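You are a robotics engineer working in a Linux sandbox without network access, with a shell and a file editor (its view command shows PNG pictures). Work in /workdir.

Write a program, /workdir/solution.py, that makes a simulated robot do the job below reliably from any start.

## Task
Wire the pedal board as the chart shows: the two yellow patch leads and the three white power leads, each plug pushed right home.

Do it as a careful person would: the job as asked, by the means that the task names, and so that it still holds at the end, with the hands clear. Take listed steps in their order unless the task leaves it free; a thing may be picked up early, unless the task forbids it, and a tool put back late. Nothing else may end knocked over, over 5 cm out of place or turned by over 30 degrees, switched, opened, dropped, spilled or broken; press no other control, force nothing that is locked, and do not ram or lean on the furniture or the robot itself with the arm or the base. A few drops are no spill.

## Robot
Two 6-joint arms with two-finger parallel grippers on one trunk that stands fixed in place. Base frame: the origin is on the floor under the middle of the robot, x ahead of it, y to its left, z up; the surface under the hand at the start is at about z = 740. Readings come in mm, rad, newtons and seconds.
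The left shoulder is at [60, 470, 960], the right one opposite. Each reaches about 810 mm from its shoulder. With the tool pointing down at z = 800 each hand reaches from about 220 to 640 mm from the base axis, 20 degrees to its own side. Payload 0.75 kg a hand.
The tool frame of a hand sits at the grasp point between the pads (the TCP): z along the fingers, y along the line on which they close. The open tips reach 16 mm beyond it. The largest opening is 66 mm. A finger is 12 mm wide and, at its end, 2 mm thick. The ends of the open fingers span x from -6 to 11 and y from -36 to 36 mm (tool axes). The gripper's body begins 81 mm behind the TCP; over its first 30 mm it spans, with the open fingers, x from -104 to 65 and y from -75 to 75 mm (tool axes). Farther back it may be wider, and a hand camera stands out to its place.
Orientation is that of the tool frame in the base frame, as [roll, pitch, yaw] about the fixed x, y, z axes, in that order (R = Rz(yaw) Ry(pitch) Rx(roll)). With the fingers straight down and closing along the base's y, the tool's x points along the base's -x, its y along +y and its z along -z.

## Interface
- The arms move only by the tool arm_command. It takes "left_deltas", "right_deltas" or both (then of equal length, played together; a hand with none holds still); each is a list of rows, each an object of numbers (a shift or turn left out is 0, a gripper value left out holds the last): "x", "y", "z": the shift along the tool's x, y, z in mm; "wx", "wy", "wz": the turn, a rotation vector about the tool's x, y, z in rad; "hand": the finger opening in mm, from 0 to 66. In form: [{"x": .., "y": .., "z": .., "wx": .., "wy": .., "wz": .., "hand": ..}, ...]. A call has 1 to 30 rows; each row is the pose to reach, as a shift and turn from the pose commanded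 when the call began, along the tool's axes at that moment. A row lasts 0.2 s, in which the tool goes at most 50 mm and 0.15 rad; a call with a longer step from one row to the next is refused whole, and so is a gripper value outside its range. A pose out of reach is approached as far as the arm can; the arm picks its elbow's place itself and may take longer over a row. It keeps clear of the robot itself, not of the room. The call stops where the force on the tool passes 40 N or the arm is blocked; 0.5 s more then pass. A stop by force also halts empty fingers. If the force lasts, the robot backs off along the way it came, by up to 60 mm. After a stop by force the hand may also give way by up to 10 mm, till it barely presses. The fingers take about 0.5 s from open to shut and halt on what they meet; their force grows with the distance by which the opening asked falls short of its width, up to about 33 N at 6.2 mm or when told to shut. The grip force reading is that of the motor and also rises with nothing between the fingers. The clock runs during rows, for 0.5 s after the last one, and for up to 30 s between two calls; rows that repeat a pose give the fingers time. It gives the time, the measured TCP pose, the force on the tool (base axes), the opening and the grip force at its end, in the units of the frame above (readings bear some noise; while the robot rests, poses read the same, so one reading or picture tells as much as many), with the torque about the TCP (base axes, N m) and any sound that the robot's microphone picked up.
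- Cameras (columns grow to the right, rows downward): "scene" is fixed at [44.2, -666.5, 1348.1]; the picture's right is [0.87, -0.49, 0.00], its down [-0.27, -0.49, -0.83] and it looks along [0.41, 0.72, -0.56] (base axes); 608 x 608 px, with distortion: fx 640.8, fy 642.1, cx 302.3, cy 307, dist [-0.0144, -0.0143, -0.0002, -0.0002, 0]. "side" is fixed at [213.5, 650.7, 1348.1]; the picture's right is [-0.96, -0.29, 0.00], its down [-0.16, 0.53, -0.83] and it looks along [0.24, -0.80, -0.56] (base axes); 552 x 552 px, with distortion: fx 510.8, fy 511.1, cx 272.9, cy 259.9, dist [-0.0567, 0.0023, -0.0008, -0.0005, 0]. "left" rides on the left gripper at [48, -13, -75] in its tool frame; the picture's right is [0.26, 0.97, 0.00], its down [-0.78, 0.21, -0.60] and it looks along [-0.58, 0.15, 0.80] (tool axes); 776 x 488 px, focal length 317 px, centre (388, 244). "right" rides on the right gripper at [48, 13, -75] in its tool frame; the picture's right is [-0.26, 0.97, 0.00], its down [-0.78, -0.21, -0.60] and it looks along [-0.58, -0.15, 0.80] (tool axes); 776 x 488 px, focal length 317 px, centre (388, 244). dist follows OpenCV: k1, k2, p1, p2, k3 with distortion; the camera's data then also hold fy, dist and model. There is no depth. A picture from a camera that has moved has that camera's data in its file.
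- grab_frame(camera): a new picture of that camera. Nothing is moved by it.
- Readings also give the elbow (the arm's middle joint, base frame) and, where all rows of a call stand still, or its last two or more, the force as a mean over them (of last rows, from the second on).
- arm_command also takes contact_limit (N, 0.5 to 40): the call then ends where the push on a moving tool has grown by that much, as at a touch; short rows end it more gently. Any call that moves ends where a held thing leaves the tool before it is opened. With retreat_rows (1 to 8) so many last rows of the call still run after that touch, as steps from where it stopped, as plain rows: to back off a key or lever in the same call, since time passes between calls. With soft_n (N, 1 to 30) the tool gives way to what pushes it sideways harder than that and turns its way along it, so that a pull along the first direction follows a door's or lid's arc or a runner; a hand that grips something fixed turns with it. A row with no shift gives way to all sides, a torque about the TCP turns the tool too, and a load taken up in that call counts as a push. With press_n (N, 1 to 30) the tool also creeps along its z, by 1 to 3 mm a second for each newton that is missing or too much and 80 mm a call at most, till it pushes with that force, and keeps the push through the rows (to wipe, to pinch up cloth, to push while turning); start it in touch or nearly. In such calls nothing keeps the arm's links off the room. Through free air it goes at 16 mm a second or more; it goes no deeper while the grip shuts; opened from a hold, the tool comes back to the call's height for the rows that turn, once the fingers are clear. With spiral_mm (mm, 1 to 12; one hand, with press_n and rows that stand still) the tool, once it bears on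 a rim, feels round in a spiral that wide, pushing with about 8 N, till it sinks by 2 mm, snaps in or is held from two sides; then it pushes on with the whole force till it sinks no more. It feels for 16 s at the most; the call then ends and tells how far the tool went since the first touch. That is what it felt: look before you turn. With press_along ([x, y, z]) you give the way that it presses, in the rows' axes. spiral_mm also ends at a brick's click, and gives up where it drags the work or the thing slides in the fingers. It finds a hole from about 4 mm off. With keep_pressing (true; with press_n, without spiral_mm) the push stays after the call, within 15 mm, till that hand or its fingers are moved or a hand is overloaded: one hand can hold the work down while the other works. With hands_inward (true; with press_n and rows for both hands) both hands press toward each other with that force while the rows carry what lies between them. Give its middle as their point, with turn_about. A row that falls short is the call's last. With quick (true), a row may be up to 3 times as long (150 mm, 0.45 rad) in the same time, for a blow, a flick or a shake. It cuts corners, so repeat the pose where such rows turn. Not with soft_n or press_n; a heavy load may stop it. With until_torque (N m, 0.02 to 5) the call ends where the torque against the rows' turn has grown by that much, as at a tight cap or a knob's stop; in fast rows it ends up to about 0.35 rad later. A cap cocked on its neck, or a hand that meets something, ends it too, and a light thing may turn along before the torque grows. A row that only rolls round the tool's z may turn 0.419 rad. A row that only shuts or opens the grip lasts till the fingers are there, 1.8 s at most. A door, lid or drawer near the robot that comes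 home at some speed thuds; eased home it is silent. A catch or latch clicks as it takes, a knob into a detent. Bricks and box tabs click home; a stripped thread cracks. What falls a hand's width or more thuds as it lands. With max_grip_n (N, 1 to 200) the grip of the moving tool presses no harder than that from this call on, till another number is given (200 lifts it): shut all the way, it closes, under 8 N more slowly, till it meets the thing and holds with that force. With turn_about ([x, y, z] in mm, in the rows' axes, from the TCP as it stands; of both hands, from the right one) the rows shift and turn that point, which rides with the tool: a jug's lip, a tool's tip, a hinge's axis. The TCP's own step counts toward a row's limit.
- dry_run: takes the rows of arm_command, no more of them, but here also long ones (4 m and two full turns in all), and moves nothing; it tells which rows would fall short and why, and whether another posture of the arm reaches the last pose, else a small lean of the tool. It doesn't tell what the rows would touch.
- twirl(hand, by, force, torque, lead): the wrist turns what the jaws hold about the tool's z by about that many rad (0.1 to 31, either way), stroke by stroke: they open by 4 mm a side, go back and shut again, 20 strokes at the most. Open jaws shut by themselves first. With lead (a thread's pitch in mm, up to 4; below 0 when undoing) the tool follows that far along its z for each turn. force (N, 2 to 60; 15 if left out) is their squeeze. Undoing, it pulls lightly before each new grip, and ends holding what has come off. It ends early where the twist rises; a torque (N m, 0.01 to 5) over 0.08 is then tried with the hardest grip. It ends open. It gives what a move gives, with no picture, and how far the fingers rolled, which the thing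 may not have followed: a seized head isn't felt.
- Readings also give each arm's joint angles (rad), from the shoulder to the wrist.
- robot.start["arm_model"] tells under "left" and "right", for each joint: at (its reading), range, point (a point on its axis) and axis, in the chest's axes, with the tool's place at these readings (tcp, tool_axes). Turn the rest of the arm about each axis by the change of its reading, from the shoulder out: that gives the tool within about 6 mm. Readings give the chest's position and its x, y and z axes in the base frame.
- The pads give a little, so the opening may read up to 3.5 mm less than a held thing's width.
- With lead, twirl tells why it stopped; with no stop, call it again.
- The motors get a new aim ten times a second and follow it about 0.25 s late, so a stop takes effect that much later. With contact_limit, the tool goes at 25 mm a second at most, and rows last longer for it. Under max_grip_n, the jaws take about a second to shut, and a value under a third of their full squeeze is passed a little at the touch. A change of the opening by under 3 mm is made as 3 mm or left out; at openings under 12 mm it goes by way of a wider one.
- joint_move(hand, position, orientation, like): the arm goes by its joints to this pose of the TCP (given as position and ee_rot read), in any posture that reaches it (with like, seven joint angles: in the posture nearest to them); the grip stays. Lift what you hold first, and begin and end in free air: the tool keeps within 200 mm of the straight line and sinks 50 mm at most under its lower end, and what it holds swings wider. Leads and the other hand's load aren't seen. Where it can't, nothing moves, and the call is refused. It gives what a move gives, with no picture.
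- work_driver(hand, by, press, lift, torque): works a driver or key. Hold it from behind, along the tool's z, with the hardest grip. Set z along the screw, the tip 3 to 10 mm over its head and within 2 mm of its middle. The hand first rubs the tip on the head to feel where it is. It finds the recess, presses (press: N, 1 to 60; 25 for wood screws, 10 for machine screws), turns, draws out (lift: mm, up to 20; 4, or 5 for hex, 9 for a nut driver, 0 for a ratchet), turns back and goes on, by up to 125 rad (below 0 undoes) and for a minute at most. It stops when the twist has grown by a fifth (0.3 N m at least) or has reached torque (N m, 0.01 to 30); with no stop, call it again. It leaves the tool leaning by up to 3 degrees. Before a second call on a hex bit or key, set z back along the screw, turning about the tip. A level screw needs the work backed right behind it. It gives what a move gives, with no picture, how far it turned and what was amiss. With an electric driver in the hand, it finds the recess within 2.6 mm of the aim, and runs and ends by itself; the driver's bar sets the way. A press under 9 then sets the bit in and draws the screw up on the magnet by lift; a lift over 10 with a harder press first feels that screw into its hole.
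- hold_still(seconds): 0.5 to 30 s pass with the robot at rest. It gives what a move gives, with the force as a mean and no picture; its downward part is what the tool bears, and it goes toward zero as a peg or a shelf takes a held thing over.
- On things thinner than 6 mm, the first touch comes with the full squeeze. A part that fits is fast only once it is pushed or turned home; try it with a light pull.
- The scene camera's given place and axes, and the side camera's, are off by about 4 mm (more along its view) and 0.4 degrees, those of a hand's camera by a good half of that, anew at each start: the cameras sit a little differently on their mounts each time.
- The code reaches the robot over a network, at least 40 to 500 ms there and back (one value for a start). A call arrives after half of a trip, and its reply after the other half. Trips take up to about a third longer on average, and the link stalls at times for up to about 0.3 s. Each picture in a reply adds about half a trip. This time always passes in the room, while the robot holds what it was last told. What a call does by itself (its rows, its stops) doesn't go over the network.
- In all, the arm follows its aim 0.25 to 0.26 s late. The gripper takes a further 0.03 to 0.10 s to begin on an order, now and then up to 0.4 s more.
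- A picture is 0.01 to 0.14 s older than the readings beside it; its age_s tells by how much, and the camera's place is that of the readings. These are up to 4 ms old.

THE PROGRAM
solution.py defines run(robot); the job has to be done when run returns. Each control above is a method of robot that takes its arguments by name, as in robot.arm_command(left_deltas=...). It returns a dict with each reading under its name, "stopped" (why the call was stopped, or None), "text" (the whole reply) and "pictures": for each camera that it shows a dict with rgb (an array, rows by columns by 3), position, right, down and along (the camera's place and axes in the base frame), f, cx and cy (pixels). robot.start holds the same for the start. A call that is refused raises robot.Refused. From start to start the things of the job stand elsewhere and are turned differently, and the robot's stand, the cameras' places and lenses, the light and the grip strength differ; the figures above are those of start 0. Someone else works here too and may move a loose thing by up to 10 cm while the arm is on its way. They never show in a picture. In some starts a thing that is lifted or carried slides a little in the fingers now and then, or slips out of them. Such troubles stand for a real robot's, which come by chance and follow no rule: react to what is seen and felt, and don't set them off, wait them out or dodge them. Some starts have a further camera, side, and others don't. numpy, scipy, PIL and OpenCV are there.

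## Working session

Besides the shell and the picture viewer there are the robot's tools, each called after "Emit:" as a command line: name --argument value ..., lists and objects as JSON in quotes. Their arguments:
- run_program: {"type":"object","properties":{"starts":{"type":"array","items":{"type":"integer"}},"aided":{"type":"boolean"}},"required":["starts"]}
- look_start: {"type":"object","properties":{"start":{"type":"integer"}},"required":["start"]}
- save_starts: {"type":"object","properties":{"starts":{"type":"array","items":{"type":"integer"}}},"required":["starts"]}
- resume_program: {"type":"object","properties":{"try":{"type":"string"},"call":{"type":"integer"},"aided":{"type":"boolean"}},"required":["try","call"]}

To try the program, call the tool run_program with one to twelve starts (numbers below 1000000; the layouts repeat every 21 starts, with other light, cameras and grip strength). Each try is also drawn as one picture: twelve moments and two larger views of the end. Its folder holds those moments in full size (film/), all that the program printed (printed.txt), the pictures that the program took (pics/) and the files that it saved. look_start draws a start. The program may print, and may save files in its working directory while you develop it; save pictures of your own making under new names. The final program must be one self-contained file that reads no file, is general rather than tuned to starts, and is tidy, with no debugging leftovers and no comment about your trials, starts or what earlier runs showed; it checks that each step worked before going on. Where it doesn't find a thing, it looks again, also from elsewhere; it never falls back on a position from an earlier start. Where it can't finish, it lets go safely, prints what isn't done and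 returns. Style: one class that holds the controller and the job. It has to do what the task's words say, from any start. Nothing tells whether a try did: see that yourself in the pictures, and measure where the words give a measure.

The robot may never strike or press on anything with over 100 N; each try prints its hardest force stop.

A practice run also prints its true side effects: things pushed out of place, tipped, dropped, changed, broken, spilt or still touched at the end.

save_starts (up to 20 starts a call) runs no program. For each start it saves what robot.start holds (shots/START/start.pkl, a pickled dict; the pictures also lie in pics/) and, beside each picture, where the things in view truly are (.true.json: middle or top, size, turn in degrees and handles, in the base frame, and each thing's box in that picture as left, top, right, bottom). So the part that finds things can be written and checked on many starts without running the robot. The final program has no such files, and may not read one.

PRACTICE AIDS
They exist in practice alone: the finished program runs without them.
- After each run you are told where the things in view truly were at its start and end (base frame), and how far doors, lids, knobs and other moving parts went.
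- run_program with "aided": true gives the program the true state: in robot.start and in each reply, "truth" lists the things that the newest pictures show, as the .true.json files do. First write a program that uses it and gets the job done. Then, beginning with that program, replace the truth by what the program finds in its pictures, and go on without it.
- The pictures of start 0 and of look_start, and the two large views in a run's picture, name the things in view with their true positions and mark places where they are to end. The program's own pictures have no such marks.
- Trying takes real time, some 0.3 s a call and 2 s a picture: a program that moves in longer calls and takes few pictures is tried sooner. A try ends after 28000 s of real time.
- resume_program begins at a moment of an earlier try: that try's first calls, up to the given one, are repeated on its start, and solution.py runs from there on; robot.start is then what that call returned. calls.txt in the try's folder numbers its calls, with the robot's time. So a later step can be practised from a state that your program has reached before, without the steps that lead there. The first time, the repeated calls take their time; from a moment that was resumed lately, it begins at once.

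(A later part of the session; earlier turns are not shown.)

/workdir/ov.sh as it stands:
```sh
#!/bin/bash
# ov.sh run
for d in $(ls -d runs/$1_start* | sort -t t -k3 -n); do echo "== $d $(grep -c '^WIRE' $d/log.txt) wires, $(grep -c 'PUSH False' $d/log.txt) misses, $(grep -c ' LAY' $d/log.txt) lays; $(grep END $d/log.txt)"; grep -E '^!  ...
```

Emit:
run_program --starts '[2,6,7,8,11,12,13,14,15,17,18,20]' --aided true

```text
start 2: the program ran to its end; ended at 595 s after 342 calls; force stops 0; side effects: none; picture: runs/022_start2/film.png
truly, at the start (base frame, mm): yellow patch lead middle [308.0, 115.0, 743.0]; yellow patch plug middle [420.0, 131.0, 747.0], turned 86.0 degrees; yellow patch plug middle [417.0, 83.0, 747.0], turned 86.0 degrees; yellow patch lead middle [255.0, -135.0, 743.0]; yellow patch plug middle [366.0, -111.0, 747.0], turned 90.0 degrees; yellow patch plug middle [366.0, -159.0, 747.0], turned 90.0 degrees; white power lead middle [330.0, 210.0, 742.0]; white power plug middle [439.0, 241.0, 745.0], turned 94.0 degrees; white power plug middle [442.0, 193.0, 745.0], turned 94.0 degrees; white power lead middle [315.0, -15.0, 742.0]; white power plug middle [426.0, 7.0, 745.0], turned 89.0 degrees; white power plug middle [425.0, -41.0, 745.0], turned 89.0 degrees; white power lead middle [295.0, -275.0, 742.0]; white power plug middle [406.0, -254.0, 745.0], turned 88.0 degrees; white power plug middle [404.0, -302.0, 745.0], turned 88.0 degrees; red-tipped pole piece middle [330.0, 355.0, 754.0], turned -90.0 degrees
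truly, at the end (base frame, mm): yellow patch lead middle [409.0, 61.0, 767.0]; yellow patch plug middle [502.0, 158.0, 786.0], turned 94.0 degrees; yellow patch plug middle [514.0, -21.0, 786.0], turned 94.0 degrees; yellow patch lead middle [414.0, -133.0, 765.0]; yellow patch plug middle [519.0, -101.0, 786.0], turned 94.0 degrees; yellow patch plug middle [523.0, -151.0, 786.0], turned 94.0 degrees; white power lead middle [386.0, 142.0, 763.0]; white power plug middle [489.0, 198.0, 786.0], turned 94.0 degrees; white power plug middle [495.0, 108.0, 786.0], turned 94.0 degrees; white power lead middle [397.0, -22.0, 763.0]; white power plug middle [501.0, 28.0, 786.0], turned 94.0 degrees; white power plug middle [507.0, -62.0, 786.0], turned 94.0 degrees; white power lead middle [419.0, -67.0, 773.0]; white power plug middle [498.0, 67.0, 786.0], turned 96.0 degrees; white power plug middle [515.0, -191.0, 786.0], turned 93.0 degrees; blue-tipped pole piece middle [330.0, 385.0, 754.0], turned -90.0 degrees
truly, parts that move: brown flat box left front ear turns from 90 (shut) to 0 (open) degrees: -0 at the start, -0 to -0 on the way, -0 at the end

start 6: the program ran to its end; ended at 574 s after 342 calls; force stops 0; side effects: none; picture: runs/022_start6/film.png
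truly, at the start (base frame, mm): yellow patch lead middle [268.0, 53.0, 743.0]; yellow patch plug middle [379.0, 73.0, 747.0], turned 88.0 degrees; yellow patch plug middle [378.0, 25.0, 747.0], turned 88.0 degrees; yellow patch lead middle [320.0, -217.0, 744.0]; yellow patch plug middle [400.0, -137.0, 747.0], turned 123.0 degrees; yellow patch plug middle [424.0, -176.0, 747.0], turned 124.0 degrees; white power lead middle [380.0, 122.0, 742.0]; white power plug middle [481.0, 85.0, 745.0], turned 68.0 degrees; white power plug middle [463.0, 41.0, 745.0], turned 68.0 degrees; white power lead middle [338.0, -24.0, 742.0]; white power plug middle [451.0, -36.0, 745.0], turned 72.0 degrees; white power plug middle [436.0, -82.0, 745.0], turned 72.0 degrees; white power lead middle [302.0, -252.0, 743.0]; white power plug middle [413.0, -242.0, 746.0], turned 84.0 degrees; white power plug middle [411.0, -279.0, 745.0], turned 87.0 degrees; red-tipped pole piece middle [330.0, 355.0, 754.0], turned -90.0 degrees
truly, at the end (base frame, mm): yellow patch lead middle [425.0, 13.0, 769.0]; yellow patch plug middle [527.0, 101.0, 786.0], turned 89.0 degrees; yellow patch plug middle [523.0, -79.0, 786.0], turned 88.0 degrees; yellow patch lead middle [413.0, -180.0, 765.0]; yellow patch plug middle [521.0, -159.0, 786.0], turned 89.0 degrees; yellow patch plug middle [520.0, -209.0, 786.0], turned 89.0 degrees; white power lead middle [413.0, 116.0, 763.0]; white power plug middle [518.0, 141.0, 786.0], turned 89.0 degrees; white power plug middle [516.0, 51.0, 786.0], turned 89.0 degrees; white power lead middle [406.0, -76.0, 763.0]; white power plug middle [514.0, -29.0, 786.0], turned 89.0 degrees; white power plug middle [512.0, -119.0, 786.0], turned 89.0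 degrees; white power lead middle [425.0, -118.0, 772.0]; white power plug middle [515.0, 11.0, 786.0], turned 89.0 degrees; white power plug middle [509.0, -249.0, 786.0], turned 89.0 degrees; blue-tipped pole piece middle [366.0, 355.0, 754.0], turned -90.0 degrees
truly, parts that move: brown flat box left front ear turns from 90 (shut) to 0 (open) degrees: -0 at the start, -0 to -0 on the way, -0 at the end

start 7: the program ran to its end; ended at 551 s after 328 calls; force stops 0; side effects: none; picture: runs/022_start7/film.png
truly, at the start (base frame, mm): yellow patch lead middle [252.0, 150.0, 744.0]; yellow patch plug middle [362.0, 177.0, 747.0], turned 92.0 degrees; yellow patch plug middle [363.0, 128.0, 747.0], turned 89.0 degrees; yellow patch lead middle [307.0, -62.0, 743.0]; yellow patch plug middle [414.0, -27.0, 747.0], turned 96.0 degrees; yellow patch plug middle [419.0, -75.0, 747.0], turned 96.0 degrees; white power lead middle [344.0, 236.0, 742.0]; white power plug middle [454.0, 261.0, 745.0], turned 90.0 degrees; white power plug middle [454.0, 213.0, 745.0], turned 90.0 degrees; white power lead middle [306.0, 101.0, 742.0]; white power plug middle [417.0, 82.0, 745.0], turned 68.0 degrees; white power plug middle [399.0, 37.0, 745.0], turned 68.0 degrees; white power lead middle [324.0, -220.0, 742.0]; white power plug middle [408.0, -145.0, 745.0], turned 120.0 degrees; white power plug middle [432.0, -186.0, 745.0], turned 120.0 degrees; blue-tipped pole piece middle [366.0, 455.0, 754.0], turned -90.0 degrees
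truly, at the end (base frame, mm): yellow patch lead middle [423.0, 150.0, 772.0]; yellow patch plug middle [530.0, 233.0, 786.0], turned 86.0 degrees; yellow patch plug middle [517.0, 54.0, 786.0], turned 86.0 degrees; yellow patch lead middle [402.0, -40.0, 766.0]; yellow patch plug middle [512.0, -26.0, 786.0], turned 86.0 degrees; yellow patch plug middle [508.0, -76.0, 786.0], turned 86.0 degrees; white power lead middle [413.0, 237.0, 763.0]; white power plug middle [523.0, 274.0, 786.0], turned 86.0 degrees; white power plug middle [517.0, 184.0, 786.0], turned 86.0 degrees; white power lead middle [401.0, 63.0, 763.0]; white power plug middle [511.0, 104.0, 786.0], turned 86.0 degrees; white power plug middle [504.0, 15.0, 786.0], turned 86.0 degrees; white power lead middle [417.0, 20.0, 773.0]; white power plug middle [514.0, 144.0, 786.0], turned 86.0 degrees; red-tipped pole piece middle [330.0, 455.0, 754.0], turned -90.0 degrees; blue-tipped pole piece middle [366.0, 455.0, 754.0], turned -90.0 degrees
truly, parts that move: brown flat box left front ear turns from 90 (shut) to 0 (open) degrees: -0 at the start, -0 to -0 on the way, -0 at the end

start 8: the program ran to its end; ended at 645 s after 351 calls; force stops 0; side effects: none; picture: runs/022_start8/film.png
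truly, at the start (base frame, mm): yellow patch lead middle [257.0, 82.0, 743.0]; yellow patch plug middle [366.0, 114.0, 747.0], turned 94.0 degrees; yellow patch plug middle [369.0, 66.0, 747.0], turned 94.0 degrees; yellow patch lead middle [300.0, -98.0, 745.0]; yellow patch plug middle [414.0, -96.0, 747.0], turned 82.0 degrees; yellow patch plug middle [404.0, -142.0, 747.0], turned 77.0 degrees; white power lead middle [304.0, 236.0, 742.0]; white power plug middle [414.0, 262.0, 745.0], turned 91.0 degrees; white power plug middle [415.0, 214.0, 745.0], turned 91.0 degrees; white power lead middle [283.0, -54.0, 742.0]; white power plug middle [377.0, 9.0, 745.0], turned 112.0 degrees; white power plug middle [392.0, -33.0, 745.0], turned 110.0 degrees; white power lead middle [336.0, -287.0, 742.0]; white power plug middle [416.0, -207.0, 745.0], turned 122.0 degrees; white power plug middle [442.0, -248.0, 745.0], turned 122.0 degrees; blue-tipped pole piece middle [366.0, 355.0, 754.0], turned -90.0 degrees
truly, at the end (base frame, mm): yellow patch lead middle [420.0, 42.0, 770.0]; yellow patch plug middle [521.0, 132.0, 786.0], turned 90.0 degrees; yellow patch plug middle [520.0, -47.0, 786.0], turned 89.0 degrees; yellow patch lead middle [411.0, -152.0, 766.0]; yellow patch plug middle [519.0, -128.0, 786.0], turned 90.0 degrees; yellow patch plug middle [519.0, -178.0, 786.0], turned 90.0 degrees; white power lead middle [403.0, 125.0, 765.0]; white power plug middle [511.0, 172.0, 786.0], turned 90.0 degrees; white power plug middle [510.0, 82.0, 786.0], turned 90.0 degrees; white power lead middle [403.0, -44.0, 762.0]; white power plug middle [510.0, 2.0, 786.0], turned 90.0 degrees; white power plug middle [509.0, -88.0, 786.0], turned 90.0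 degrees; white power lead middle [423.0, -86.0, 769.0]; white power plug middle [510.0, 42.0, 786.0], turned 90.0 degrees; white power plug middle [508.0, -217.0, 786.0], turned 89.0 degrees; blue-tipped pole piece middle [330.0, 385.0, 754.0], turned -90.0 degrees
truly, parts that move: brown flat box left front ear turns from 90 (shut) to 0 (open) degrees: -0 at the start, -0 to -0 on the way, -0 at the end

start 11: the program ran to its end; ended at 859 s after 454 calls; force stops 0; side effects: none; picture: runs/022_start11/film.png
truly, at the start (base frame, mm): yellow patch lead middle [322.0, 215.0, 745.0]; yellow patch plug middle [428.0, 247.0, 747.0], turned 97.0 degrees; yellow patch plug middle [435.0, 212.0, 747.0], turned 98.0 degrees; yellow patch lead middle [260.0, -16.0, 744.0]; yellow patch plug middle [351.0, 52.0, 747.0], turned 115.0 degrees; yellow patch plug middle [370.0, 7.0, 747.0], turned 111.0 degrees; white power lead middle [348.0, 317.0, 742.0]; white power plug middle [458.0, 346.0, 745.0], turned 93.0 degrees; white power plug middle [460.0, 298.0, 745.0], turned 92.0 degrees; white power lead middle [290.0, 208.0, 743.0]; white power plug middle [396.0, 170.0, 746.0], turned 59.0 degrees; white power plug middle [370.0, 126.0, 745.0], turned 59.0 degrees; white power lead middle [293.0, -56.0, 742.0]; white power plug middle [406.0, -46.0, 745.0], turned 84.0 degrees; white power plug middle [400.0, -94.0, 745.0], turned 82.0 degrees; blue-tipped pole piece middle [366.0, 505.0, 754.0], turned -90.0 degrees
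truly, at the end (base frame, mm): yellow patch lead middle [436.0, 159.0, 771.0]; yellow patch plug middle [535.0, 254.0, 786.0], turned 91.0 degrees; yellow patch plug middle [537.0, 74.0, 786.0], turned 90.0 degrees; yellow patch lead middle [430.0, -32.0, 766.0]; yellow patch plug middle [538.0, -6.0, 786.0], turned 91.0 degrees; yellow patch plug middle [539.0, -56.0, 786.0], turned 91.0 degrees; white power lead middle [418.0, 251.0, 764.0]; white power plug middle [525.0, 294.0, 786.0], turned 91.0 degrees; white power plug middle [526.0, 204.0, 786.0], turned 91.0 degrees; white power lead middle [429.0, 90.0, 766.0]; white power plug middle [526.0, 124.0, 786.0], turned 91.0 degrees; white power plug middle [527.0, 34.0, 786.0], turned 90.0 degrees; white power lead middle [443.0, 30.0, 766.0]; white power plug middle [526.0, 164.0, 786.0], turned 91.0 degrees; white power plug middle [528.0, -96.0, 785.0], turned 90.0 degrees; brown flat box left front ear middle [360.0, -362.0, 741.0], turned to -0.0 degrees (shut 90.0, open 0.0)
truly, parts that move: brown flat box left front ear turns from 90 (shut) to 0 (open) degrees: -0 at the start, -0 to -0 on the way, -0 at the end

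start 12: the program ran to its end; ended at 448 s after 301 calls; force stops 0; side effects: none; picture: runs/022_start12/film.png
truly, at the start (base frame, mm): yellow patch lead middle [288.0, 64.0, 743.0]; yellow patch plug middle [390.0, 113.0, 747.0], turned 103.0 degrees; yellow patch plug middle [401.0, 67.0, 747.0], turned 103.0 degrees; yellow patch lead middle [309.0, -95.0, 746.0]; yellow patch plug middle [417.0, -128.0, 747.0], turned 60.0 degrees; yellow patch plug middle [394.0, -171.0, 747.0], turned 60.0 degrees; white power lead middle [354.0, 197.0, 742.0]; white power plug middle [440.0, 271.0, 745.0], turned 118.0 degrees; white power plug middle [463.0, 228.0, 745.0], turned 118.0 degrees; white power lead middle [305.0, -79.0, 742.0]; white power plug middle [402.0, -21.0, 745.0], turned 111.0 degrees; white power plug middle [415.0, -62.0, 745.0], turned 104.0 degrees; white power lead middle [359.0, -248.0, 742.0]; white power plug middle [470.0, -228.0, 745.0], turned 88.0 degrees; white power plug middle [469.0, -276.0, 745.0], turned 88.0 degrees; pedal board middle [581.0, -6.0, 782.0], turned -88.0 degrees
truly, at the end (base frame, mm): yellow patch lead middle [421.0, 53.0, 767.0]; yellow patch plug middle [518.0, 148.0, 786.0], turned 92.0 degrees; yellow patch plug middle [523.0, -32.0, 786.0], turned 91.0 degrees; yellow patch lead middle [418.0, -142.0, 767.0]; yellow patch plug middle [525.0, -112.0, 786.0], turned 92.0 degrees; yellow patch plug middle [527.0, -162.0, 786.0], turned 92.0 degrees; white power lead middle [401.0, 136.0, 764.0]; white power plug middle [507.0, 187.0, 786.0], turned 92.0 degrees; white power plug middle [509.0, 97.0, 786.0], turned 91.0 degrees; white power lead middle [406.0, -34.0,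 762.0]; white power plug middle [511.0, 18.0, 785.0], turned 91.0 degrees; white power plug middle [514.0, -72.0, 786.0], turned 92.0 degrees; white power lead middle [428.0, -74.0, 770.0]; white power plug middle [510.0, 57.0, 786.0], turned 93.0 degrees; white power plug middle [518.0, -202.0, 786.0], turned 91.0 degrees; blue-tipped pole piece middle [330.0, 415.0, 754.0], turned -90.0 degrees
truly, parts that move: brown flat box left front ear turns from 90 (shut) to 0 (open) degrees: -0 at the start, -0 to -0 on the way, -0 at the end

start 13: the program ran to its end; ended at 906 s after 466 calls; force stops 3, the hardest at 53 N; side effects: none; picture: runs/022_start13/film.png
truly, at the start (base frame, mm): yellow patch lead middle [300.0, 238.0, 743.0]; yellow patch plug middle [413.0, 241.0, 747.0], turned 79.0 degrees; yellow patch plug middle [404.0, 194.0, 747.0], turned 79.0 degrees; yellow patch lead middle [353.0, 33.0, 743.0]; yellow patch plug middle [466.0, 19.0, 747.0], turned 70.0 degrees; yellow patch plug middle [449.0, -26.0, 747.0], turned 70.0 degrees; white power lead middle [341.0, 335.0, 742.0]; white power plug middle [442.0, 386.0, 745.0], turned 104.0 degrees; white power plug middle [454.0, 339.0, 745.0], turned 104.0 degrees; white power lead middle [350.0, 137.0, 742.0]; white power plug middle [462.0, 128.0, 745.0], turned 73.0 degrees; white power plug middle [448.0, 82.0, 745.0], turned 73.0 degrees; white power lead middle [338.0, -60.0, 742.0]; white power plug middle [450.0, -75.0, 745.0], turned 70.0 degrees; white power plug middle [434.0, -120.0, 745.0], turned 70.0 degrees; blue-tipped pole piece middle [416.0, 505.0, 754.0], turned -90.0 degrees
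truly, at the end (base frame, mm): yellow patch lead middle [434.0, 170.0, 774.0]; yellow patch plug middle [524.0, 268.0, 785.0], turned 91.0 degrees; yellow patch plug middle [545.0, 89.0, 786.0], turned 90.0 degrees; yellow patch lead middle [482.0, 44.0, 780.0]; yellow patch plug middle [546.0, 9.0, 786.0], turned 90.0 degrees; yellow patch plug middle [546.0, -40.0, 786.0], turned 90.0 degrees; white power lead middle [427.0, 261.0, 766.0]; white power plug middle [533.0, 309.0, 786.0], turned 90.0 degrees; white power plug middle [534.0, 219.0, 786.0], turned 90.0 degrees; white power lead middle [430.0, 85.0, 758.0]; white power plug middle [535.0, 139.0, 785.0], turned 90.0 degrees; white power plug middle [535.0, 49.0, 786.0], turned 91.0 degrees; white power lead middle [463.0, 37.0, 772.0]; white power plug middle [528.0, 177.0, 785.0], turned 97.0 degrees; white power plug middle [536.0, -81.0, 786.0], turned 90.0 degrees; brown flat box inner wall middle [363.0, -480.0, 741.0], turned to -0.0 degrees (shut 90.0, open 0.0)
truly, parts that move: brown flat box left front ear turns from 90 (shut) to 0 (open) degrees: -0 at the start, -0 to -0 on the way, -0 at the end; brown flat box inner wall turns from 90 (shut) to 0 (open) degrees: -0 at the start, -0 to -0 on the way, -0 at the end

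start 14: the program ran to its end; ended at 565 s after 326 calls; force stops 0; side effects: none; picture: runs/022_start14/film.png
truly, at the start (base frame, mm): yellow patch lead middle [315.0, 273.0, 743.0]; yellow patch plug middle [421.0, 234.0, 747.0], turned 57.0 degrees; yellow patch plug middle [395.0, 193.0, 747.0], turned 57.0 degrees; yellow patch lead middle [332.0, 37.0, 743.0]; yellow patch plug middle [445.0, 34.0, 747.0], turned 76.0 degrees; yellow patch plug middle [434.0, -13.0, 747.0], turned 76.0 degrees; white power lead middle [304.0, 360.0, 742.0]; white power plug middle [417.0, 353.0, 745.0], turned 74.0 degrees; white power plug middle [404.0, 307.0, 745.0], turned 74.0 degrees; white power lead middle [368.0, 127.0, 742.0]; white power plug middle [480.0, 146.0, 745.0], turned 87.0 degrees; white power plug middle [477.0, 98.0, 745.0], turned 87.0 degrees; white power lead middle [368.0, -173.0, 742.0]; white power plug middle [457.0, -103.0, 745.0], turned 116.0 degrees; white power plug middle [478.0, -146.0, 745.0], turned 116.0 degrees; pedal board middle [613.0, 143.0, 782.0], turned -91.0 degrees
truly, at the end (base frame, mm): yellow patch lead middle [457.0, 212.0, 767.0]; yellow patch plug middle [559.0, 300.0, 786.0], turned 89.0 degrees; yellow patch plug middle [554.0, 120.0, 786.0], turned 88.0 degrees; yellow patch lead middle [444.0, 18.0, 765.0]; yellow patch plug middle [552.0, 40.0, 786.0], turned 89.0 degrees; yellow patch plug middle [551.0, -10.0, 786.0], turned 89.0 degrees; white power lead middle [441.0, 301.0, 765.0]; white power plug middle [550.0, 340.0, 786.0], turned 89.0 degrees; white power plug middle [547.0, 250.0, 786.0], turned 89.0 degrees; white power lead middle [437.0, 124.0, 762.0]; white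 power plug middle [545.0, 170.0, 786.0], turned 89.0 degrees; white power plug middle [543.0, 80.0, 786.0], turned 89.0 degrees; white power lead middle [456.0, 82.0, 773.0]; white power plug middle [546.0, 210.0, 786.0], turned 89.0 degrees; white power plug middle [540.0, -50.0, 786.0], turned 88.0 degrees; brown flat box inner wall middle [363.0, -480.0, 741.0], turned to -0.0 degrees (shut 90.0, open 0.0)
truly, parts that move: brown flat box inner wall turns from 90 (shut) to 0 (open) degrees: -0 at the start, -0 to -0 on the way, -0 at the end

start 15: the program ran to its end; ended at 623 s after 343 calls; force stops 0; side effects: none; picture: runs/022_start15/film.png
truly, at the start (base frame, mm): yellow patch lead middle [343.0, 67.0, 743.0]; yellow patch plug middle [453.0, 93.0, 747.0], turned 91.0 degrees; yellow patch plug middle [454.0, 46.0, 747.0], turned 91.0 degrees; yellow patch lead middle [346.0, -153.0, 743.0]; yellow patch plug middle [455.0, -122.0, 747.0], turned 93.0 degrees; yellow patch plug middle [457.0, -170.0, 747.0], turned 93.0 degrees; white power lead middle [282.0, 205.0, 742.0]; white power plug middle [391.0, 175.0, 745.0], turned 62.0 degrees; white power plug middle [369.0, 133.0, 745.0], turned 62.0 degrees; white power lead middle [363.0, -31.0, 742.0]; white power plug middle [476.0, -28.0, 745.0], turned 79.0 degrees; white power plug middle [467.0, -76.0, 745.0], turned 79.0 degrees; white power lead middle [260.0, -244.0, 742.0]; white power plug middle [373.0, -240.0, 745.0], turned 80.0 degrees; white power plug middle [364.0, -288.0, 745.0], turned 80.0 degrees; pedal board middle [579.0, -52.0, 782.0], turned -90.0 degrees
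truly, at the end (base frame, mm): yellow patch lead middle [422.0, 12.0, 767.0]; yellow patch plug middle [522.0, 103.0, 786.0], turned 90.0 degrees; yellow patch plug middle [522.0, -77.0, 786.0], turned 90.0 degrees; yellow patch lead middle [414.0, -183.0, 765.0]; yellow patch plug middle [521.0, -157.0, 786.0], turned 90.0 degrees; yellow patch plug middle [521.0, -207.0, 786.0], turned 90.0 degrees; white power lead middle [405.0, 95.0, 764.0]; white power plug middle [512.0, 143.0, 786.0], turned 90.0 degrees; white power plug middle [512.0, 53.0, 786.0], turned 90.0 degrees; white power lead middle [405.0, -76.0, 763.0]; white power plug middle [511.0, -27.0, 786.0], turned 90.0 degrees; white power plug middle [511.0, -117.0, 786.0], turned 90.0 degrees; white power lead middle [424.0, -117.0, 773.0]; white power plug middle [512.0, 13.0, 786.0], turned 91.0 degrees; white power plug middle [511.0, -247.0, 786.0], turned 90.0 degrees; blue-tipped pole piece middle [330.0, 415.0, 754.0], turned -90.0 degrees
truly, parts that move: brown flat box left front ear turns from 90 (shut) to 0 (open) degrees: -0 at the start, -0 to -0 on the way, -0 at the end

start 17: the program ran to its end; ended at 1866 s after 1002 calls; force stops 1, the hardest at 40 N; side effects: none; picture: runs/022_start17/film.png
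truly, at the start (base frame, mm): yellow patch lead middle [286.0, 134.0, 743.0]; yellow patch plug middle [398.0, 121.0, 747.0], turned 71.0 degrees; yellow patch plug middle [383.0, 76.0, 747.0], turned 71.0 degrees; yellow patch lead middle [283.0, -79.0, 746.0]; yellow patch plug middle [392.0, -124.0, 747.0], turned 57.0 degrees; yellow patch plug middle [354.0, -162.0, 747.0], turned 57.0 degrees; white power lead middle [338.0, 262.0, 742.0]; white power plug middle [451.0, 266.0, 745.0], turned 80.0 degrees; white power plug middle [442.0, 219.0, 745.0], turned 80.0 degrees; white power lead middle [352.0, -83.0, 743.0]; white power plug middle [454.0, -46.0, 745.0], turned 92.0 degrees; white power plug middle [469.0, -94.0, 745.0], turned 96.0 degrees; white power lead middle [365.0, -150.0, 743.0]; white power plug middle [476.0, -171.0, 745.0], turned 67.0 degrees; white power plug middle [457.0, -215.0, 745.0], turned 67.0 degrees; red-tipped pole piece middle [330.0, 355.0, 754.0], turned -90.0 degrees
truly, at the end (base frame, mm): yellow patch lead middle [425.0, 62.0, 766.0]; yellow patch plug middle [535.0, 144.0, 786.0], turned 87.0 degrees; yellow patch plug middle [513.0, -35.0, 785.0], turned 87.0 degrees; yellow patch lead middle [438.0, -91.0, 769.0]; yellow patch plug middle [523.0, -116.0, 786.0], turned 87.0 degrees; yellow patch plug middle [520.0, -166.0, 786.0], turned 87.0 degrees; white power lead middle [417.0, 141.0, 764.0]; white power plug middle [527.0, 184.0, 786.0], turned 88.0 degrees; white power plug middle [522.0, 94.0, 786.0], turned 87.0 degrees; white power lead middle [421.0, -27.0, 761.0]; white power plug middle [519.0, 14.0, 786.0], turned 88.0 degrees; white power plug middle [514.0, -75.0, 786.0], turned 87.0 degrees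; white power lead middle [430.0, -74.0, 768.0]; white power plug middle [520.0, 54.0, 786.0], turned 89.0 degrees; white power plug middle [508.0, -205.0, 786.0], turned 87.0 degrees; blue-tipped pole piece middle [330.0, 385.0, 754.0], turned -90.0 degrees

start 18: the program ran to its end; ended at 722 s after 362 calls; force stops 0; side effects: none; picture: runs/022_start18/film.png
truly, at the start (base frame, mm): yellow patch lead middle [345.0, 250.0, 743.0]; yellow patch plug middle [461.0, 251.0, 747.0], turned 66.0 degrees; yellow patch plug middle [442.0, 208.0, 747.0], turned 66.0 degrees; yellow patch lead middle [282.0, 87.0, 744.0]; yellow patch plug middle [392.0, 113.0, 747.0], turned 91.0 degrees; yellow patch plug middle [393.0, 65.0, 747.0], turned 91.0 degrees; white power lead middle [270.0, 289.0, 742.0]; white power plug middle [383.0, 281.0, 745.0], turned 74.0 degrees; white power plug middle [369.0, 235.0, 745.0], turned 74.0 degrees; white power lead middle [354.0, 112.0, 742.0]; white power plug middle [465.0, 134.0, 745.0], turned 89.0 degrees; white power plug middle [465.0, 86.0, 745.0], turned 89.0 degrees; white power lead middle [366.0, -19.0, 742.0]; white power plug middle [478.0, -36.0, 745.0], turned 69.0 degrees; white power plug middle [460.0, -81.0, 745.0], turned 69.0 degrees; blue-tipped pole piece middle [416.0, 505.0, 754.0], turned -90.0 degrees
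truly, at the end (base frame, mm): yellow patch lead middle [446.0, 184.0, 772.0]; yellow patch plug middle [531.0, 298.0, 786.0], turned 98.0 degrees; yellow patch plug middle [555.0, 120.0, 786.0], turned 98.0 degrees; yellow patch lead middle [462.0, 1.0, 767.0]; yellow patch plug middle [566.0, 41.0, 786.0], turned 98.0 degrees; yellow patch plug middle [572.0, -9.0, 786.0], turned 98.0 degrees; white power lead middle [415.0, 275.0, 764.0]; white power plug middle [515.0, 337.0, 786.0], turned 98.0 degrees; white power plug middle [527.0, 248.0, 786.0], turned 98.0 degrees; white power lead middle [440.0, 100.0, 762.0]; white power plug middle [538.0, 168.0, 786.0], turned 98.0 degrees; white power plug middle [550.0, 79.0, 786.0], turned 98.0 degrees; white power lead middle [464.0, 68.0, 769.0]; white power plug middle [533.0, 208.0, 786.0], turned 99.0 degrees; white power plug middle [568.0, -50.0, 786.0], turned 97.0 degrees; red-tipped pole piece middle [380.0, 505.0, 754.0], turned -90.0 degrees
truly, parts that move: brown flat box inner wall turns from 90 (shut) to 0 (open) degrees: -0 at the start, -0 to -0 on the way, -0 at the end

start 20: the program ran to its end; ended at 576 s after 337 calls; force stops 0; side effects: none; picture: runs/022_start20/film.png
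truly, at the start (base frame, mm): yellow patch lead middle [312.0, 9.0, 743.0]; yellow patch plug middle [399.0, 80.0, 747.0], turned 118.0 degrees; yellow patch plug middle [422.0, 38.0, 747.0], turned 118.0 degrees; yellow patch lead middle [264.0, -155.0, 743.0]; yellow patch plug middle [370.0, -115.0, 747.0], turned 98.0 degrees; yellow patch plug middle [377.0, -163.0, 747.0], turned 98.0 degrees; white power lead middle [287.0, 205.0, 742.0]; white power plug middle [400.0, 199.0, 745.0], turned 75.0 degrees; white power plug middle [388.0, 153.0, 745.0], turned 75.0 degrees; white power lead middle [279.0, -69.0, 742.0]; white power plug middle [381.0, -20.0, 745.0], turned 104.0 degrees; white power plug middle [392.0, -67.0, 745.0], turned 104.0 degrees; white power lead middle [332.0, -221.0, 742.0]; white power plug middle [444.0, -203.0, 745.0], turned 87.0 degrees; white power plug middle [441.0, -251.0, 745.0], turned 87.0 degrees; pedal board middle [560.0, -36.0, 782.0], turned -89.0 degrees
truly, at the end (base frame, mm): yellow patch lead middle [400.0, 23.0, 771.0]; yellow patch plug middle [498.0, 117.0, 786.0], turned 92.0 degrees; yellow patch plug middle [502.0, -62.0, 786.0], turned 91.0 degrees; yellow patch lead middle [396.0, -170.0, 767.0]; yellow patch plug middle [504.0, -143.0, 786.0], turned 91.0 degrees; yellow patch plug middle [505.0, -193.0, 786.0], turned 91.0 degrees; white power lead middle [380.0, 106.0, 765.0]; white power plug middle [486.0, 157.0, 786.0], turned 91.0 degrees; white power plug middle [489.0, 67.0, 786.0], turned 92.0 degrees; white power lead middle [385.0, -65.0, 763.0]; white power plug middle [490.0, -13.0, 785.0], turned 90.0 degrees; white power plug middle [493.0, -103.0, 786.0], turned 91.0 degrees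; white power lead middle [406.0, -105.0, 772.0]; white power plug middle [490.0, 27.0, 786.0], turned 92.0 degrees; white power plug middle [496.0, -233.0, 786.0], turned 91.0 degrees; blue-tipped pole piece middle [330.0, 385.0, 754.0], turned -90.0 degrees
truly, parts that move: brown flat box left front ear turns from 90 (shut) to 0 (open) degrees: -0 at the start, -0 to -0 on the way, -0 at the end
```

```bash
cd /workdir; ./ov.sh 022 14 | grep -v TEXT
```

```text
== runs/022_start2 10 wires, 0 misses, 0 lays; END real 749 calls 342
RESEAT 313 CHORUS OUT 1.1170529545221317
 FAST 327 True
INSPECT 341 y155:0.2 y-25:-0.5 y-105:0.1 y-155:0.2 w25:-0.1 w-65:0.2 w65:0.1 w-195:-0.2 w195:-0.1 w105:0.1
== runs/022_start6 11 wires, 1 misses, 1 lays; END real 811 calls 342
INSPECT 341 y155:-0.0 y-25:-0.1 y-105:-0.3 y-155:-0.1 w25:0.2 w-65:0.1 w65:-0.1 w-195:-0.2 w195:-0.0 w105:-0.0
== runs/022_start7 11 wires, 0 misses, 1 lays; END real 723 calls 328
INSPECT 327 y155:0.1 y-25:0.1 y-105:-0.4 y-155:0.1 w25:0.1 w-65:0.1 w195:-0.0 w105:-0.0 w65:-0.1 w-195:-0.3
== runs/022_start8 10 wires, 1 misses, 0 lays; END real 796 calls 351
RESEAT 319 CHORUS IN 1.2046474741445339
 FAST 339 True
INSPECT 350 y-105:-0.1 y-155:0.1 y155:0.1 y-25:0.1 w65:-0.0 w-195:-0.1 w25:0.3 w-65:-0.0 w195:-0.2 w105:-0.1
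== runs/022_start11 12 wires, 2 misses, 1 lays; END real 1115 calls 454
 FAST 346 True
RESEAT 411 CHORUS OUT None
! SETBACK 413 ['advance', 'reseat', 'reseat', 'pick', 'pick']
Setback: the plug is not where it was
INSPECT 453 y155:0.1 y-25:-0.1 y-105:-0.4 y-155:0.0 w195:0.0 w105:0.0 w25:0.0 w-65:0.1 w65:-0.0 w-195:0.6
== runs/022_start12 10 wires, 0 misses, 0 lays; END real 595 calls 301
INSPECT 300 y-105:-0.1 y-155:0.1 y155:0.2 y-25:-0.2 w65:-0.1 w-195:-0.1 w25:0.3 w-65:0.0 w195:-0.1 w105:0.0
== runs/022_start13 36 wires, 3 misses, 0 lays; END real 1142 calls 466
! SETBACK 147 ['advance', 'wire', 'wire', 'pick', 'pick']
Setback: the plug is not where it was
! STOP 162 stopped in row 1 (left hand): the force on the tool passed its limit at 53 N (the readings are from after the stop); the commanded pose is now the measured one
! STOP 164 stopped in row 9 (left hand): the force on the tool passed its limit at 40 N (the readings are from after the stop); the commanded pose is now the measured one
! SETBACK 164 ['wire', 'travel', 'sweep', 'go', 'go']
Setback: stopped in row 9 (left hand): the force on the tool passed its limit at 40 N (the readings are from after the stop); the commanded pose is now the measured one
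! STOP 200 stopped in row 3 (left hand): the force on the tool passed its limit at 40 N (the readings are from after the stop); the commanded pose is now the measured one
! SETBACK 202 ['insert', 'make_fast', 'make_fast', 'see_hold', 'check_grip']
Setback: the fingers do not hold the plug alone
 FAST 398 True
! SETBACK 465 ['advance', 'wire', 'wire']
== runs/022_start14 11 wires, 0 misses, 1 lays; END real 729 calls 326
INSPECT 325 y-105:-0.1 y-155:0.3 y155:-0.0 y-25:-0.2 w25:0.1 w-65:0.0 w65:-0.2 w-195:-0.2 w195:-0.1 w105:-0.0
== runs/022_start15 10 wires, 3 misses, 0 lays; END real 784 calls 343
INSPECT 342 y-105:-0.1 y-155:0.2 y155:0.2 y-25:-0.2 w25:0.0 w-65:0.0 w195:0.1 w105:-0.1 w65:0.0 w-195:0.2
== runs/022_start17 36 wires, 0 misses, 2 lays; END real 2079 calls 1002
! STOP 243 stopped in row 3 (left hand): the force on the tool passed its limit at 40 N (the readings are from after the stop); the commanded pose is now the measured one
! STOP 257 stopped in row 3 (left hand): the held thing left the tool; the commanded pose is now the measured one
! SETBACK 259 ['insert', 'make_fast', 'make_fast', 'see_hold', 'check_grip']
Setback: the fingers do not hold the plug alone
! SETBACK 443 ['advance', 'wire', 'wire']
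Setback: the plug is not to be seen
! SETBACK 467 ['advance', 'wire', 'wire']
Setback: the plug is not to be seen
! SETBACK 492 ['advance', 'wire', 'wire']
Setback: the plug is not to be seen
! SETBACK 516 ['advance', 'wire', 'wire']
Setback: the plug is not to be seen
== runs/022_start18 12 wires, 1 misses, 2 lays; END real 906 calls 362
INSPECT 361 y155:-0.1 y-25:-0.2 y-105:0.1 y-155:0.1 w65:0.1 w-195:0.0 w25:-0.4 w-65:0.1 w195:-0.1 w105:-0.1
== runs/022_start20 12 wires, 0 misses, 2 lays; END real 749 calls 337
INSPECT 336 y-105:0.0 y-155:-0.1 y155:0.4 y-25:0.1 w195:0.1 w105:0.0 w25:0.7 w-65:0.1 w65:0.4 w-195:0.2
```

```bash
cd /workdir && grep -vE '^      F|^    look|^     fit|^      at|TEXT|^Setback' runs/022_start13/log.txt | cut -c1-190 | awk '/^WIRE/{p=1} p{print; n++} n>95{exit}'
```

```text
WIRE 20 DELAY IN -155.0 real 149
 PICK 20 right tilt 40 at [-99 -123 336]
   picked -0.3 27 [-114.5 -114.9 -28.7]  F [-1.6 -3.9 1.3] w 12.5 30.2
 PUSH True snap True n 16 max 25 roll 0 q [0.85 0.94 1.09 -0.75 0.76 1.22] 51 [31.7 -0.5 -0.1] [0.1 -0.1] F [-9.9 -8.1 4.7] w 12.8 29.8
     seen w[-81 -18 338]0.98/185 w[-94 -175 335]1.00/175 y[-124 101 344]1.00/171 y[-110 148 345]1.00/167 w[-62 26 338]1.00/166 y[-68 -59 35]1.00/162 w[-50 245 10]1.00/138 w[-58 292 10]0.98/1
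  loose y[-110 148 345]>155 y[-124 101 344]>-25 y[-68 -59 35]>-105 w[-58 292 10]>195 w[-50 245 10]>105 w[-62 26 338]>25 w[-81 -18 338]>-65 w[-94 -175 335]>65 w[-114 -219 334]>-195
  forecast 0.94 now 0.07
WIRE 56 CHORUS OUT -105.0 real 224
 PICK 56 right tilt 30 at [-68 -59 35]
   picked 0.5 64 [-78.3 -66.2 -27.4]  F [-0.8 -1.5 1.6] w 12.5 29.5
 PUSH True snap True n 14 max 22 roll 10 q [0.84 1.09 0.73 -0.31 0.92 0.93] 86 [32.0 0.5 -0.5] [-0.4 -0.2] F [-15.9 -11.4 6.0] w 12.8 29.8
     seen w[-81 -18 338]0.95/145 w[-115 -218 335]0.98/140 w[-63 26 338]0.95/138 | gaps y-105:-0.5 y-155:-0.2
     seen w[-115 -219 335]1.00/148 w[-26 -433 300]0.66/107 | gaps y-105:-0.5 y-155:-0.5
     seen w[-82 -19 338]0.98/142 w[-115 -219 335]0.95/145 w[-63 26 338]0.95/122 w[-33 -375 -9]0.86/112 | gaps y-105:-0.1 y-155:-0.0
  loose y[-110 148 345]>155 y[-124 101 344]>-25 w[-58 292 10]>195 w[-50 245 10]>105 w[-63 26 338]>25 w[-81 -18 338]>-65 w[-33 -375 -9]>65 w[-115 -219 335]>-195
  forecast 24.63 now 0.00
WIRE 94 CHORUS 18 V -65.0 real 296
 PICK 94 left tilt 40 at [-81 -18 338]
   picked -0.5 102 [-98.2 -12.2 -28.9]  F [-2.3 1.7 2.4] w 9.6 30.0
 PUSH True snap True n 7 max 13 roll 0 q [0.92 1.00 0.97 -0.73 0.90 1.39] 117 [9.4 0.2 0.5] [0.3 0.0] F [-4.9 7.4 3.2] w 9.6 29.8
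     seen y[-124 102 344]1.00/186 y[-110 148 344]1.00/180 w[-52 39 19]0.98/162 w[-50 244 9]0.98/160 w[-57 292 10]0.95/143 | gaps y-105:-0.1 y-155:-0.0
  loose y[-110 148 344]>155 y[-124 102 344]>-25 w[-57 292 10]>195 w[-50 244 9]>105 w[-52 39 19]>25 w[-33 -375 -9]>65 w[-115 -219 335]>-195
  forecast 24.63 now 0.05
WIRE 121 POWER 18 V 25.0 real 344
 PICK 121 left tilt 40 at [-52 39 19]
   picked -0.4 129 [-70.3 31.7 -28.9]  F [0.5 -2.6 4.5] w 9.6 29.7
 PUSH True snap True n 6 max 13 roll 0 q [0.82 0.76 1.46 -0.89 0.68 1.54] 143 [9.3 0.1 0.2] [0.2 -0.1] F [-6.7 6.5 4.4] w 9.6 29.4
  loose y[-110 148 344]>155 y[-124 102 344]>-25 w[-57 292 10]>195 w[-50 244 9]>105 w[-33 -375 -9]>65 w[-115 -219 335]>-195
  forecast 24.58 now 24.19
WIRE 145 POWER 12 V 65.0 real 388
 PICK 145 right tilt 30 at [-33 -375 -9]
   picked 57.3 147 [-46.9 -372.3 29.3]  F [1.6 0.8 1.8] w 19.1 0.0
! SETBACK 147 ['advance', 'wire', 'wire', 'pick', 'pick']
     seen w[-115 -219 335]0.95/164 w[-94 -175 336]0.89/141 w[-16 -365 145]0.68/127 | gaps y-105:-0.1 y-155:-0.1
  loose y[-110 148 344]>155 y[-124 102 344]>-25 w[-57 292 10]>195 w[-50 244 9]>105 w[-94 -175 336]>65 w[-115 -219 335]>-195
  forecast 0.81 now 0.50
WIRE 152 POWER 12 V 65.0 real 408
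 PICK 152 left tilt 40 at [-94 -175 336]
! STOP 162 stopped in row 1 (left hand): the force on the tool passed its limit at 53 N (the readings are from after the stop); the commanded pose is now the measured one
   picked 7.8 162 [-101.0 -164.6 -20.6]  F [-0.9 -5.0 14.0] w 8.7 24.0
! STOP 164 stopped in row 9 (left hand): the force on the tool passed its limit at 40 N (the readings are from after the stop); the commanded pose is now the measured one
! SETBACK 164 ['wire', 'travel', 'sweep', 'go', 'go']
  find_board 170 right True [7.3 74.8 4.8] 79.0
     seen w[-105 -226 294]1.00/137 w[-72 -164 288]0.73/112 | gaps y-105:-0.1 y-155:0.1 w-65:-0.2
     seen w[-105 -226 294]0.98/126 w[-71 -164 290]0.77/139 y[-8 -157 179]0.66/94 | gaps y-105:-0.0 y-155:0.4 w-65:-0.2
     seen w[-105 -226 294]1.00/147 w[-72 -164 281]0.75/128 w[-24 -435 300]0.66/86 | gaps y-105:-0.2 y-155:0.2 w-65:-0.6
  loose y[-108 140 346]>155 y[-120 93 345]>-25 w[-58 285 12]>195 w[-50 238 11]>105 w[-71 -164 290]>65 w[-105 -226 294]>-195
  forecast 2.13 now 1.84
WIRE 174 POWER 12 V 65.0 real 469
 PICK 174 left tilt 30 at [-71 -164 290]
   picked 1.5 184 [-77.3 -152.1 -21.4]  F [0.0 1.9 5.7] w 9.6 29.5
! STOP 200 stopped in row 3 (left hand): the force on the tool passed its limit at 40 N (the readings are from after the stop); the commanded pose is now the measured one
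 PUSH True snap False n 9 max 25 roll 0 q [0.66 0.68 1.44 -0.37 0.76 0.95] 201 [19.1 3.9 6.6] [0.1 0.2] F [-4.0 0.5 0.2] w 0.0 23.2
! SETBACK 202 ['insert', 'make_fast', 'make_fast', 'see_hold', 'check_grip']
     seen y[-122 92 345]1.00/195 y[-110 139 346]1.00/183 w[-62 284 12]1.00/156 w[-52 238 12]0.95/163 w[-81 401 266]0.73/60 | gaps y-105:-0.2 y-155:0.2 w25:0.0 w-65:-0.6
     seen w[-62 285 12]1.00/189 y[-121 93 346]1.00/183 y[-110 139 345]0.98/181 w[-8 62 186]0.64/141 | gaps y-105:-0.2 y-155:0.2 w25:0.0 w-65:-0.6
     seen w[-52 238 11]1.00/175 w[-62 285 12]0.98/159 w[-82 398 267]0.66/61 | gaps y-105:-0.2 y-155:0.2 w25:0.0 w-65:-0.6
     seen y[-122 93 346]0.98/198 y[-110 139 346]1.00/170 w[-52 237 11]0.98/151 w[-62 285 12]0.95/154 w[-17 75 186]0.61/149 | gaps y-105:-0.2 y-155:0.2 w25:0.1 w-65:-0.6
     seen w[-104 -226 286]0.98/197 y[-122 93 346]0.98/173 y[-33 -17 76]0.66/103 w[-78 431 258]0.75/80 w[-85 399 254]0.77/72 w[-81 406 -4]0.61/70 w[-139 406 267]0.61/63 | gaps y-105:-0.2 y-15
     seen y[-110 139 345]1.00/180 w[-52 238 11]1.00/173 w[-61 285 11]1.00/163 y[-122 93 346]0.80/156 w[-17 441 60]0.61/65 | gaps y-105:-0.2 y-155:0.2 w25:-0.2 w-65:-0.4
     seen y[-110 139 345]1.00/187 y[-122 93 345]1.00/184 w[-52 237 11]0.98/166 w[-61 285 11]0.95/166 y[-84 386 259]0.64/73 | gaps y-105:-0.2 y-155:0.2 w25:-0.2 w-65:-0.4
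     seen y[-122 93 347]1.00/172 y[-110 139 346]1.00/165 w[-104 -226 287]0.98/159 w[-52 238 11]0.98/144 w[-61 285 13]0.89/125 y[-45 5 76]0.73/84 | gaps y-105:-0.2 y-155:0.2 w25:-0.1 w-65:-0.
     seen w[-103 -226 286]0.93/131 w[-50 27 97]0.61/93 | gaps y-105:-0.1 y-155:0.5 w25:-0.1 w-65:-0.1
  find_board 226 left False [8.7 75.3 4.5] 75.8
     seen w[-54 237 11]1.00/183 w[-63 284 11]0.98/159 y[-85 386 261]0.61/77 | gaps y-105:-0.1 y-155:0.5 w25:-0.1 w-65:-0.1
     seen w[-103 -226 287]0.98/140 w[-22 -435 308]0.66/78 | gaps y-105:-0.3 y-155:0.2 w25:-0.1 w-65:-0.2
  loose y[-110 139 345]>155 y[-122 92 345]>-25 w[-62 285 12]>195 w[-54 237 11]>105 w[-50 68 0]>65? w[-104 -226 286]>-195
  forecast 0.31 now 0.10
WIRE 228 DELAY 12 V -195.0 real 597
 PICK 228 right tilt 30 at [-104 -226 286]
   picked 0.8 237 [-105.7 -207.8 -27.2]  F [1.5 1.6 0.6] w 9.6 30.5
  find_board 240 right False [8.7 75.3 4.5] 75.7
 PUSH True snap True n 6 max 13 roll 0 q [0.78 0.89 1.10 -0.45 0.87 0.96] 252 [9.7 -0.4 0.3] [-0.4 -0.2] F [-7.0 -5.9 2.4] w 9.6 30.4
     seen w[-52 237 11]0.98/176 y[-110 139 346]1.00/167 w[-61 284 11]0.98/155 | gaps y-105:-0.3 y-155:0.2 w25:-0.1 w-65:-0.2
     seen w[-62 285 12]1.00/189 y[-110 139 346]1.00/186 y[-122 92 346]1.00/183 w[-8 62 184]0.68/153 | gaps y-105:-0.3 y-155:0.2 w25:-0.1 w-65:-0.2
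     seen y[-122 93 346]0.98/189 y[-110 139 346]1.00/166 w[-52 237 11]0.98/147 w[-61 285 12]0.98/141 w[-13 -233 184]0.64/114 | gaps y-105:-0.3 y-155:0.2 w25:-0.0 w-65:-0.2
     seen y[-110 139 346]1.00/166 w[-52 238 11]1.00/161 w[-61 285 11]1.00/153 | gaps y-105:-0.3 y-155:0.2 w25:-0.0 w-65:-0.2
     seen y[-122 93 345]0.98/182 y[-110 139 346]0.98/177 w[-52 238 11]0.98/152 w[-61 285 11]1.00/146 | gaps y-105:-0.3 y-155:0.2 w25:-0.0 w-65:-0.2
  find_board 267 left False [8.6 75.3 4.2] 76.5
     seen w[-53 238 11]0.98/181 w[-62 285 11]0.98/158 | gaps y-105:-0.3 y-155:0.2 w25:-0.0 w-65:-0.2
     seen y[-122 93 346]0.98/165 y[-44 -50 99]0.66/93 w[-77 435 259]0.64/75 w[-86 394 254]0.70/63 w[-81 406 -3]0.61/66 | gaps y-105:-0.3 y-155:0.2 w25:0.0 w-65:0.0
     seen y[-122 92 346]1.00/175 y[-110 139 347]1.00/166 w[-52 238 12]1.00/147 w[-61 285 12]0.95/139 y[-50 -4 84]0.61/117 | gaps y-105:-0.1 y-155:0.2 w25:-0.0 w-65:0.2
     seen | gaps y-105:-0.1 y-155:0.4 w25:-0.0 w-65:0.2 w-195:-0.3
     seen w[-27 -436 301]0.66/89 | gaps y-105:-0.4 y-155:0.3 w25:-0.0 w-65:-0.2 w-195:-0.5
     seen | gaps y-105:-0.4 y-155:0.4 w25:-0.0 w-65:-0.2 w-195:-0.4
  loose y[-110 139 346]>155 y[-122 93 346]>-25 w[-62 285 12]>195 w[-53 238 11]>105 w[-19 113 23]>65?
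  forecast 0.21 now 0.04
WIRE 278 CHORUS IN -25.0 real 720
 PICK 278 left tilt 40 at [-122 93 346]
   picked 0.1 286 [-138.3 96.1 -28.3]  F [1.0 -1.0 1.1] w 12.8 29.8
 PUSH True snap True n 14 max 22 roll 0 q [0.87 0.85 1.28 -0.82 0.75 1.47] 309 [31.7 0.0 -0.1] [0.1 -0.1] F [-5.9 5.0 4.9] w 12.8 30.2
     seen y[-111 147 62]0.98/186 w[-52 238 11]0.98/167 w[-80 396 266]0.61/67 | gaps y-105:-0.4 y-155:0.4 w25:-0.0 w-65:-0.2 w-195:-0.4
     seen y[-111 147 62]1.00/181 w[-52 238 12]1.00/175 w[-61 285 12]0.98/164 w[-81 399 266]0.70/61 | gaps y-105:-0.4 y-155:0.4 w25:-0.0 w-65:-0.2 w-195:-0.4
     seen y[-111 147 63]1.00/169 w[-52 237 11]0.95/158 w[-61 284 11]0.98/152 | gaps y-105:-0.4 y-155:0.4 w25:-0.0 w-65:-0.2 w-195:-0.4
     seen y[-111 147 62]1.00/197 w[-62 285 12]0.98/190 w[-8 62 185]0.64/148 y[-47 -120 289]0.68/114 | gaps y-105:-0.4 y-155:0.4 w25:0.1 w-65:-0.2 w-195:-0.4
     seen y[-111 147 63]1.00/197 w[-53 237 12]1.00/156 w[-62 284 12]0.95/149 | gaps y-25:-0.5 y-105:-0.4 y-155:0.4 w25:0.2 w-65:-0.2 w-195:-0.4
```

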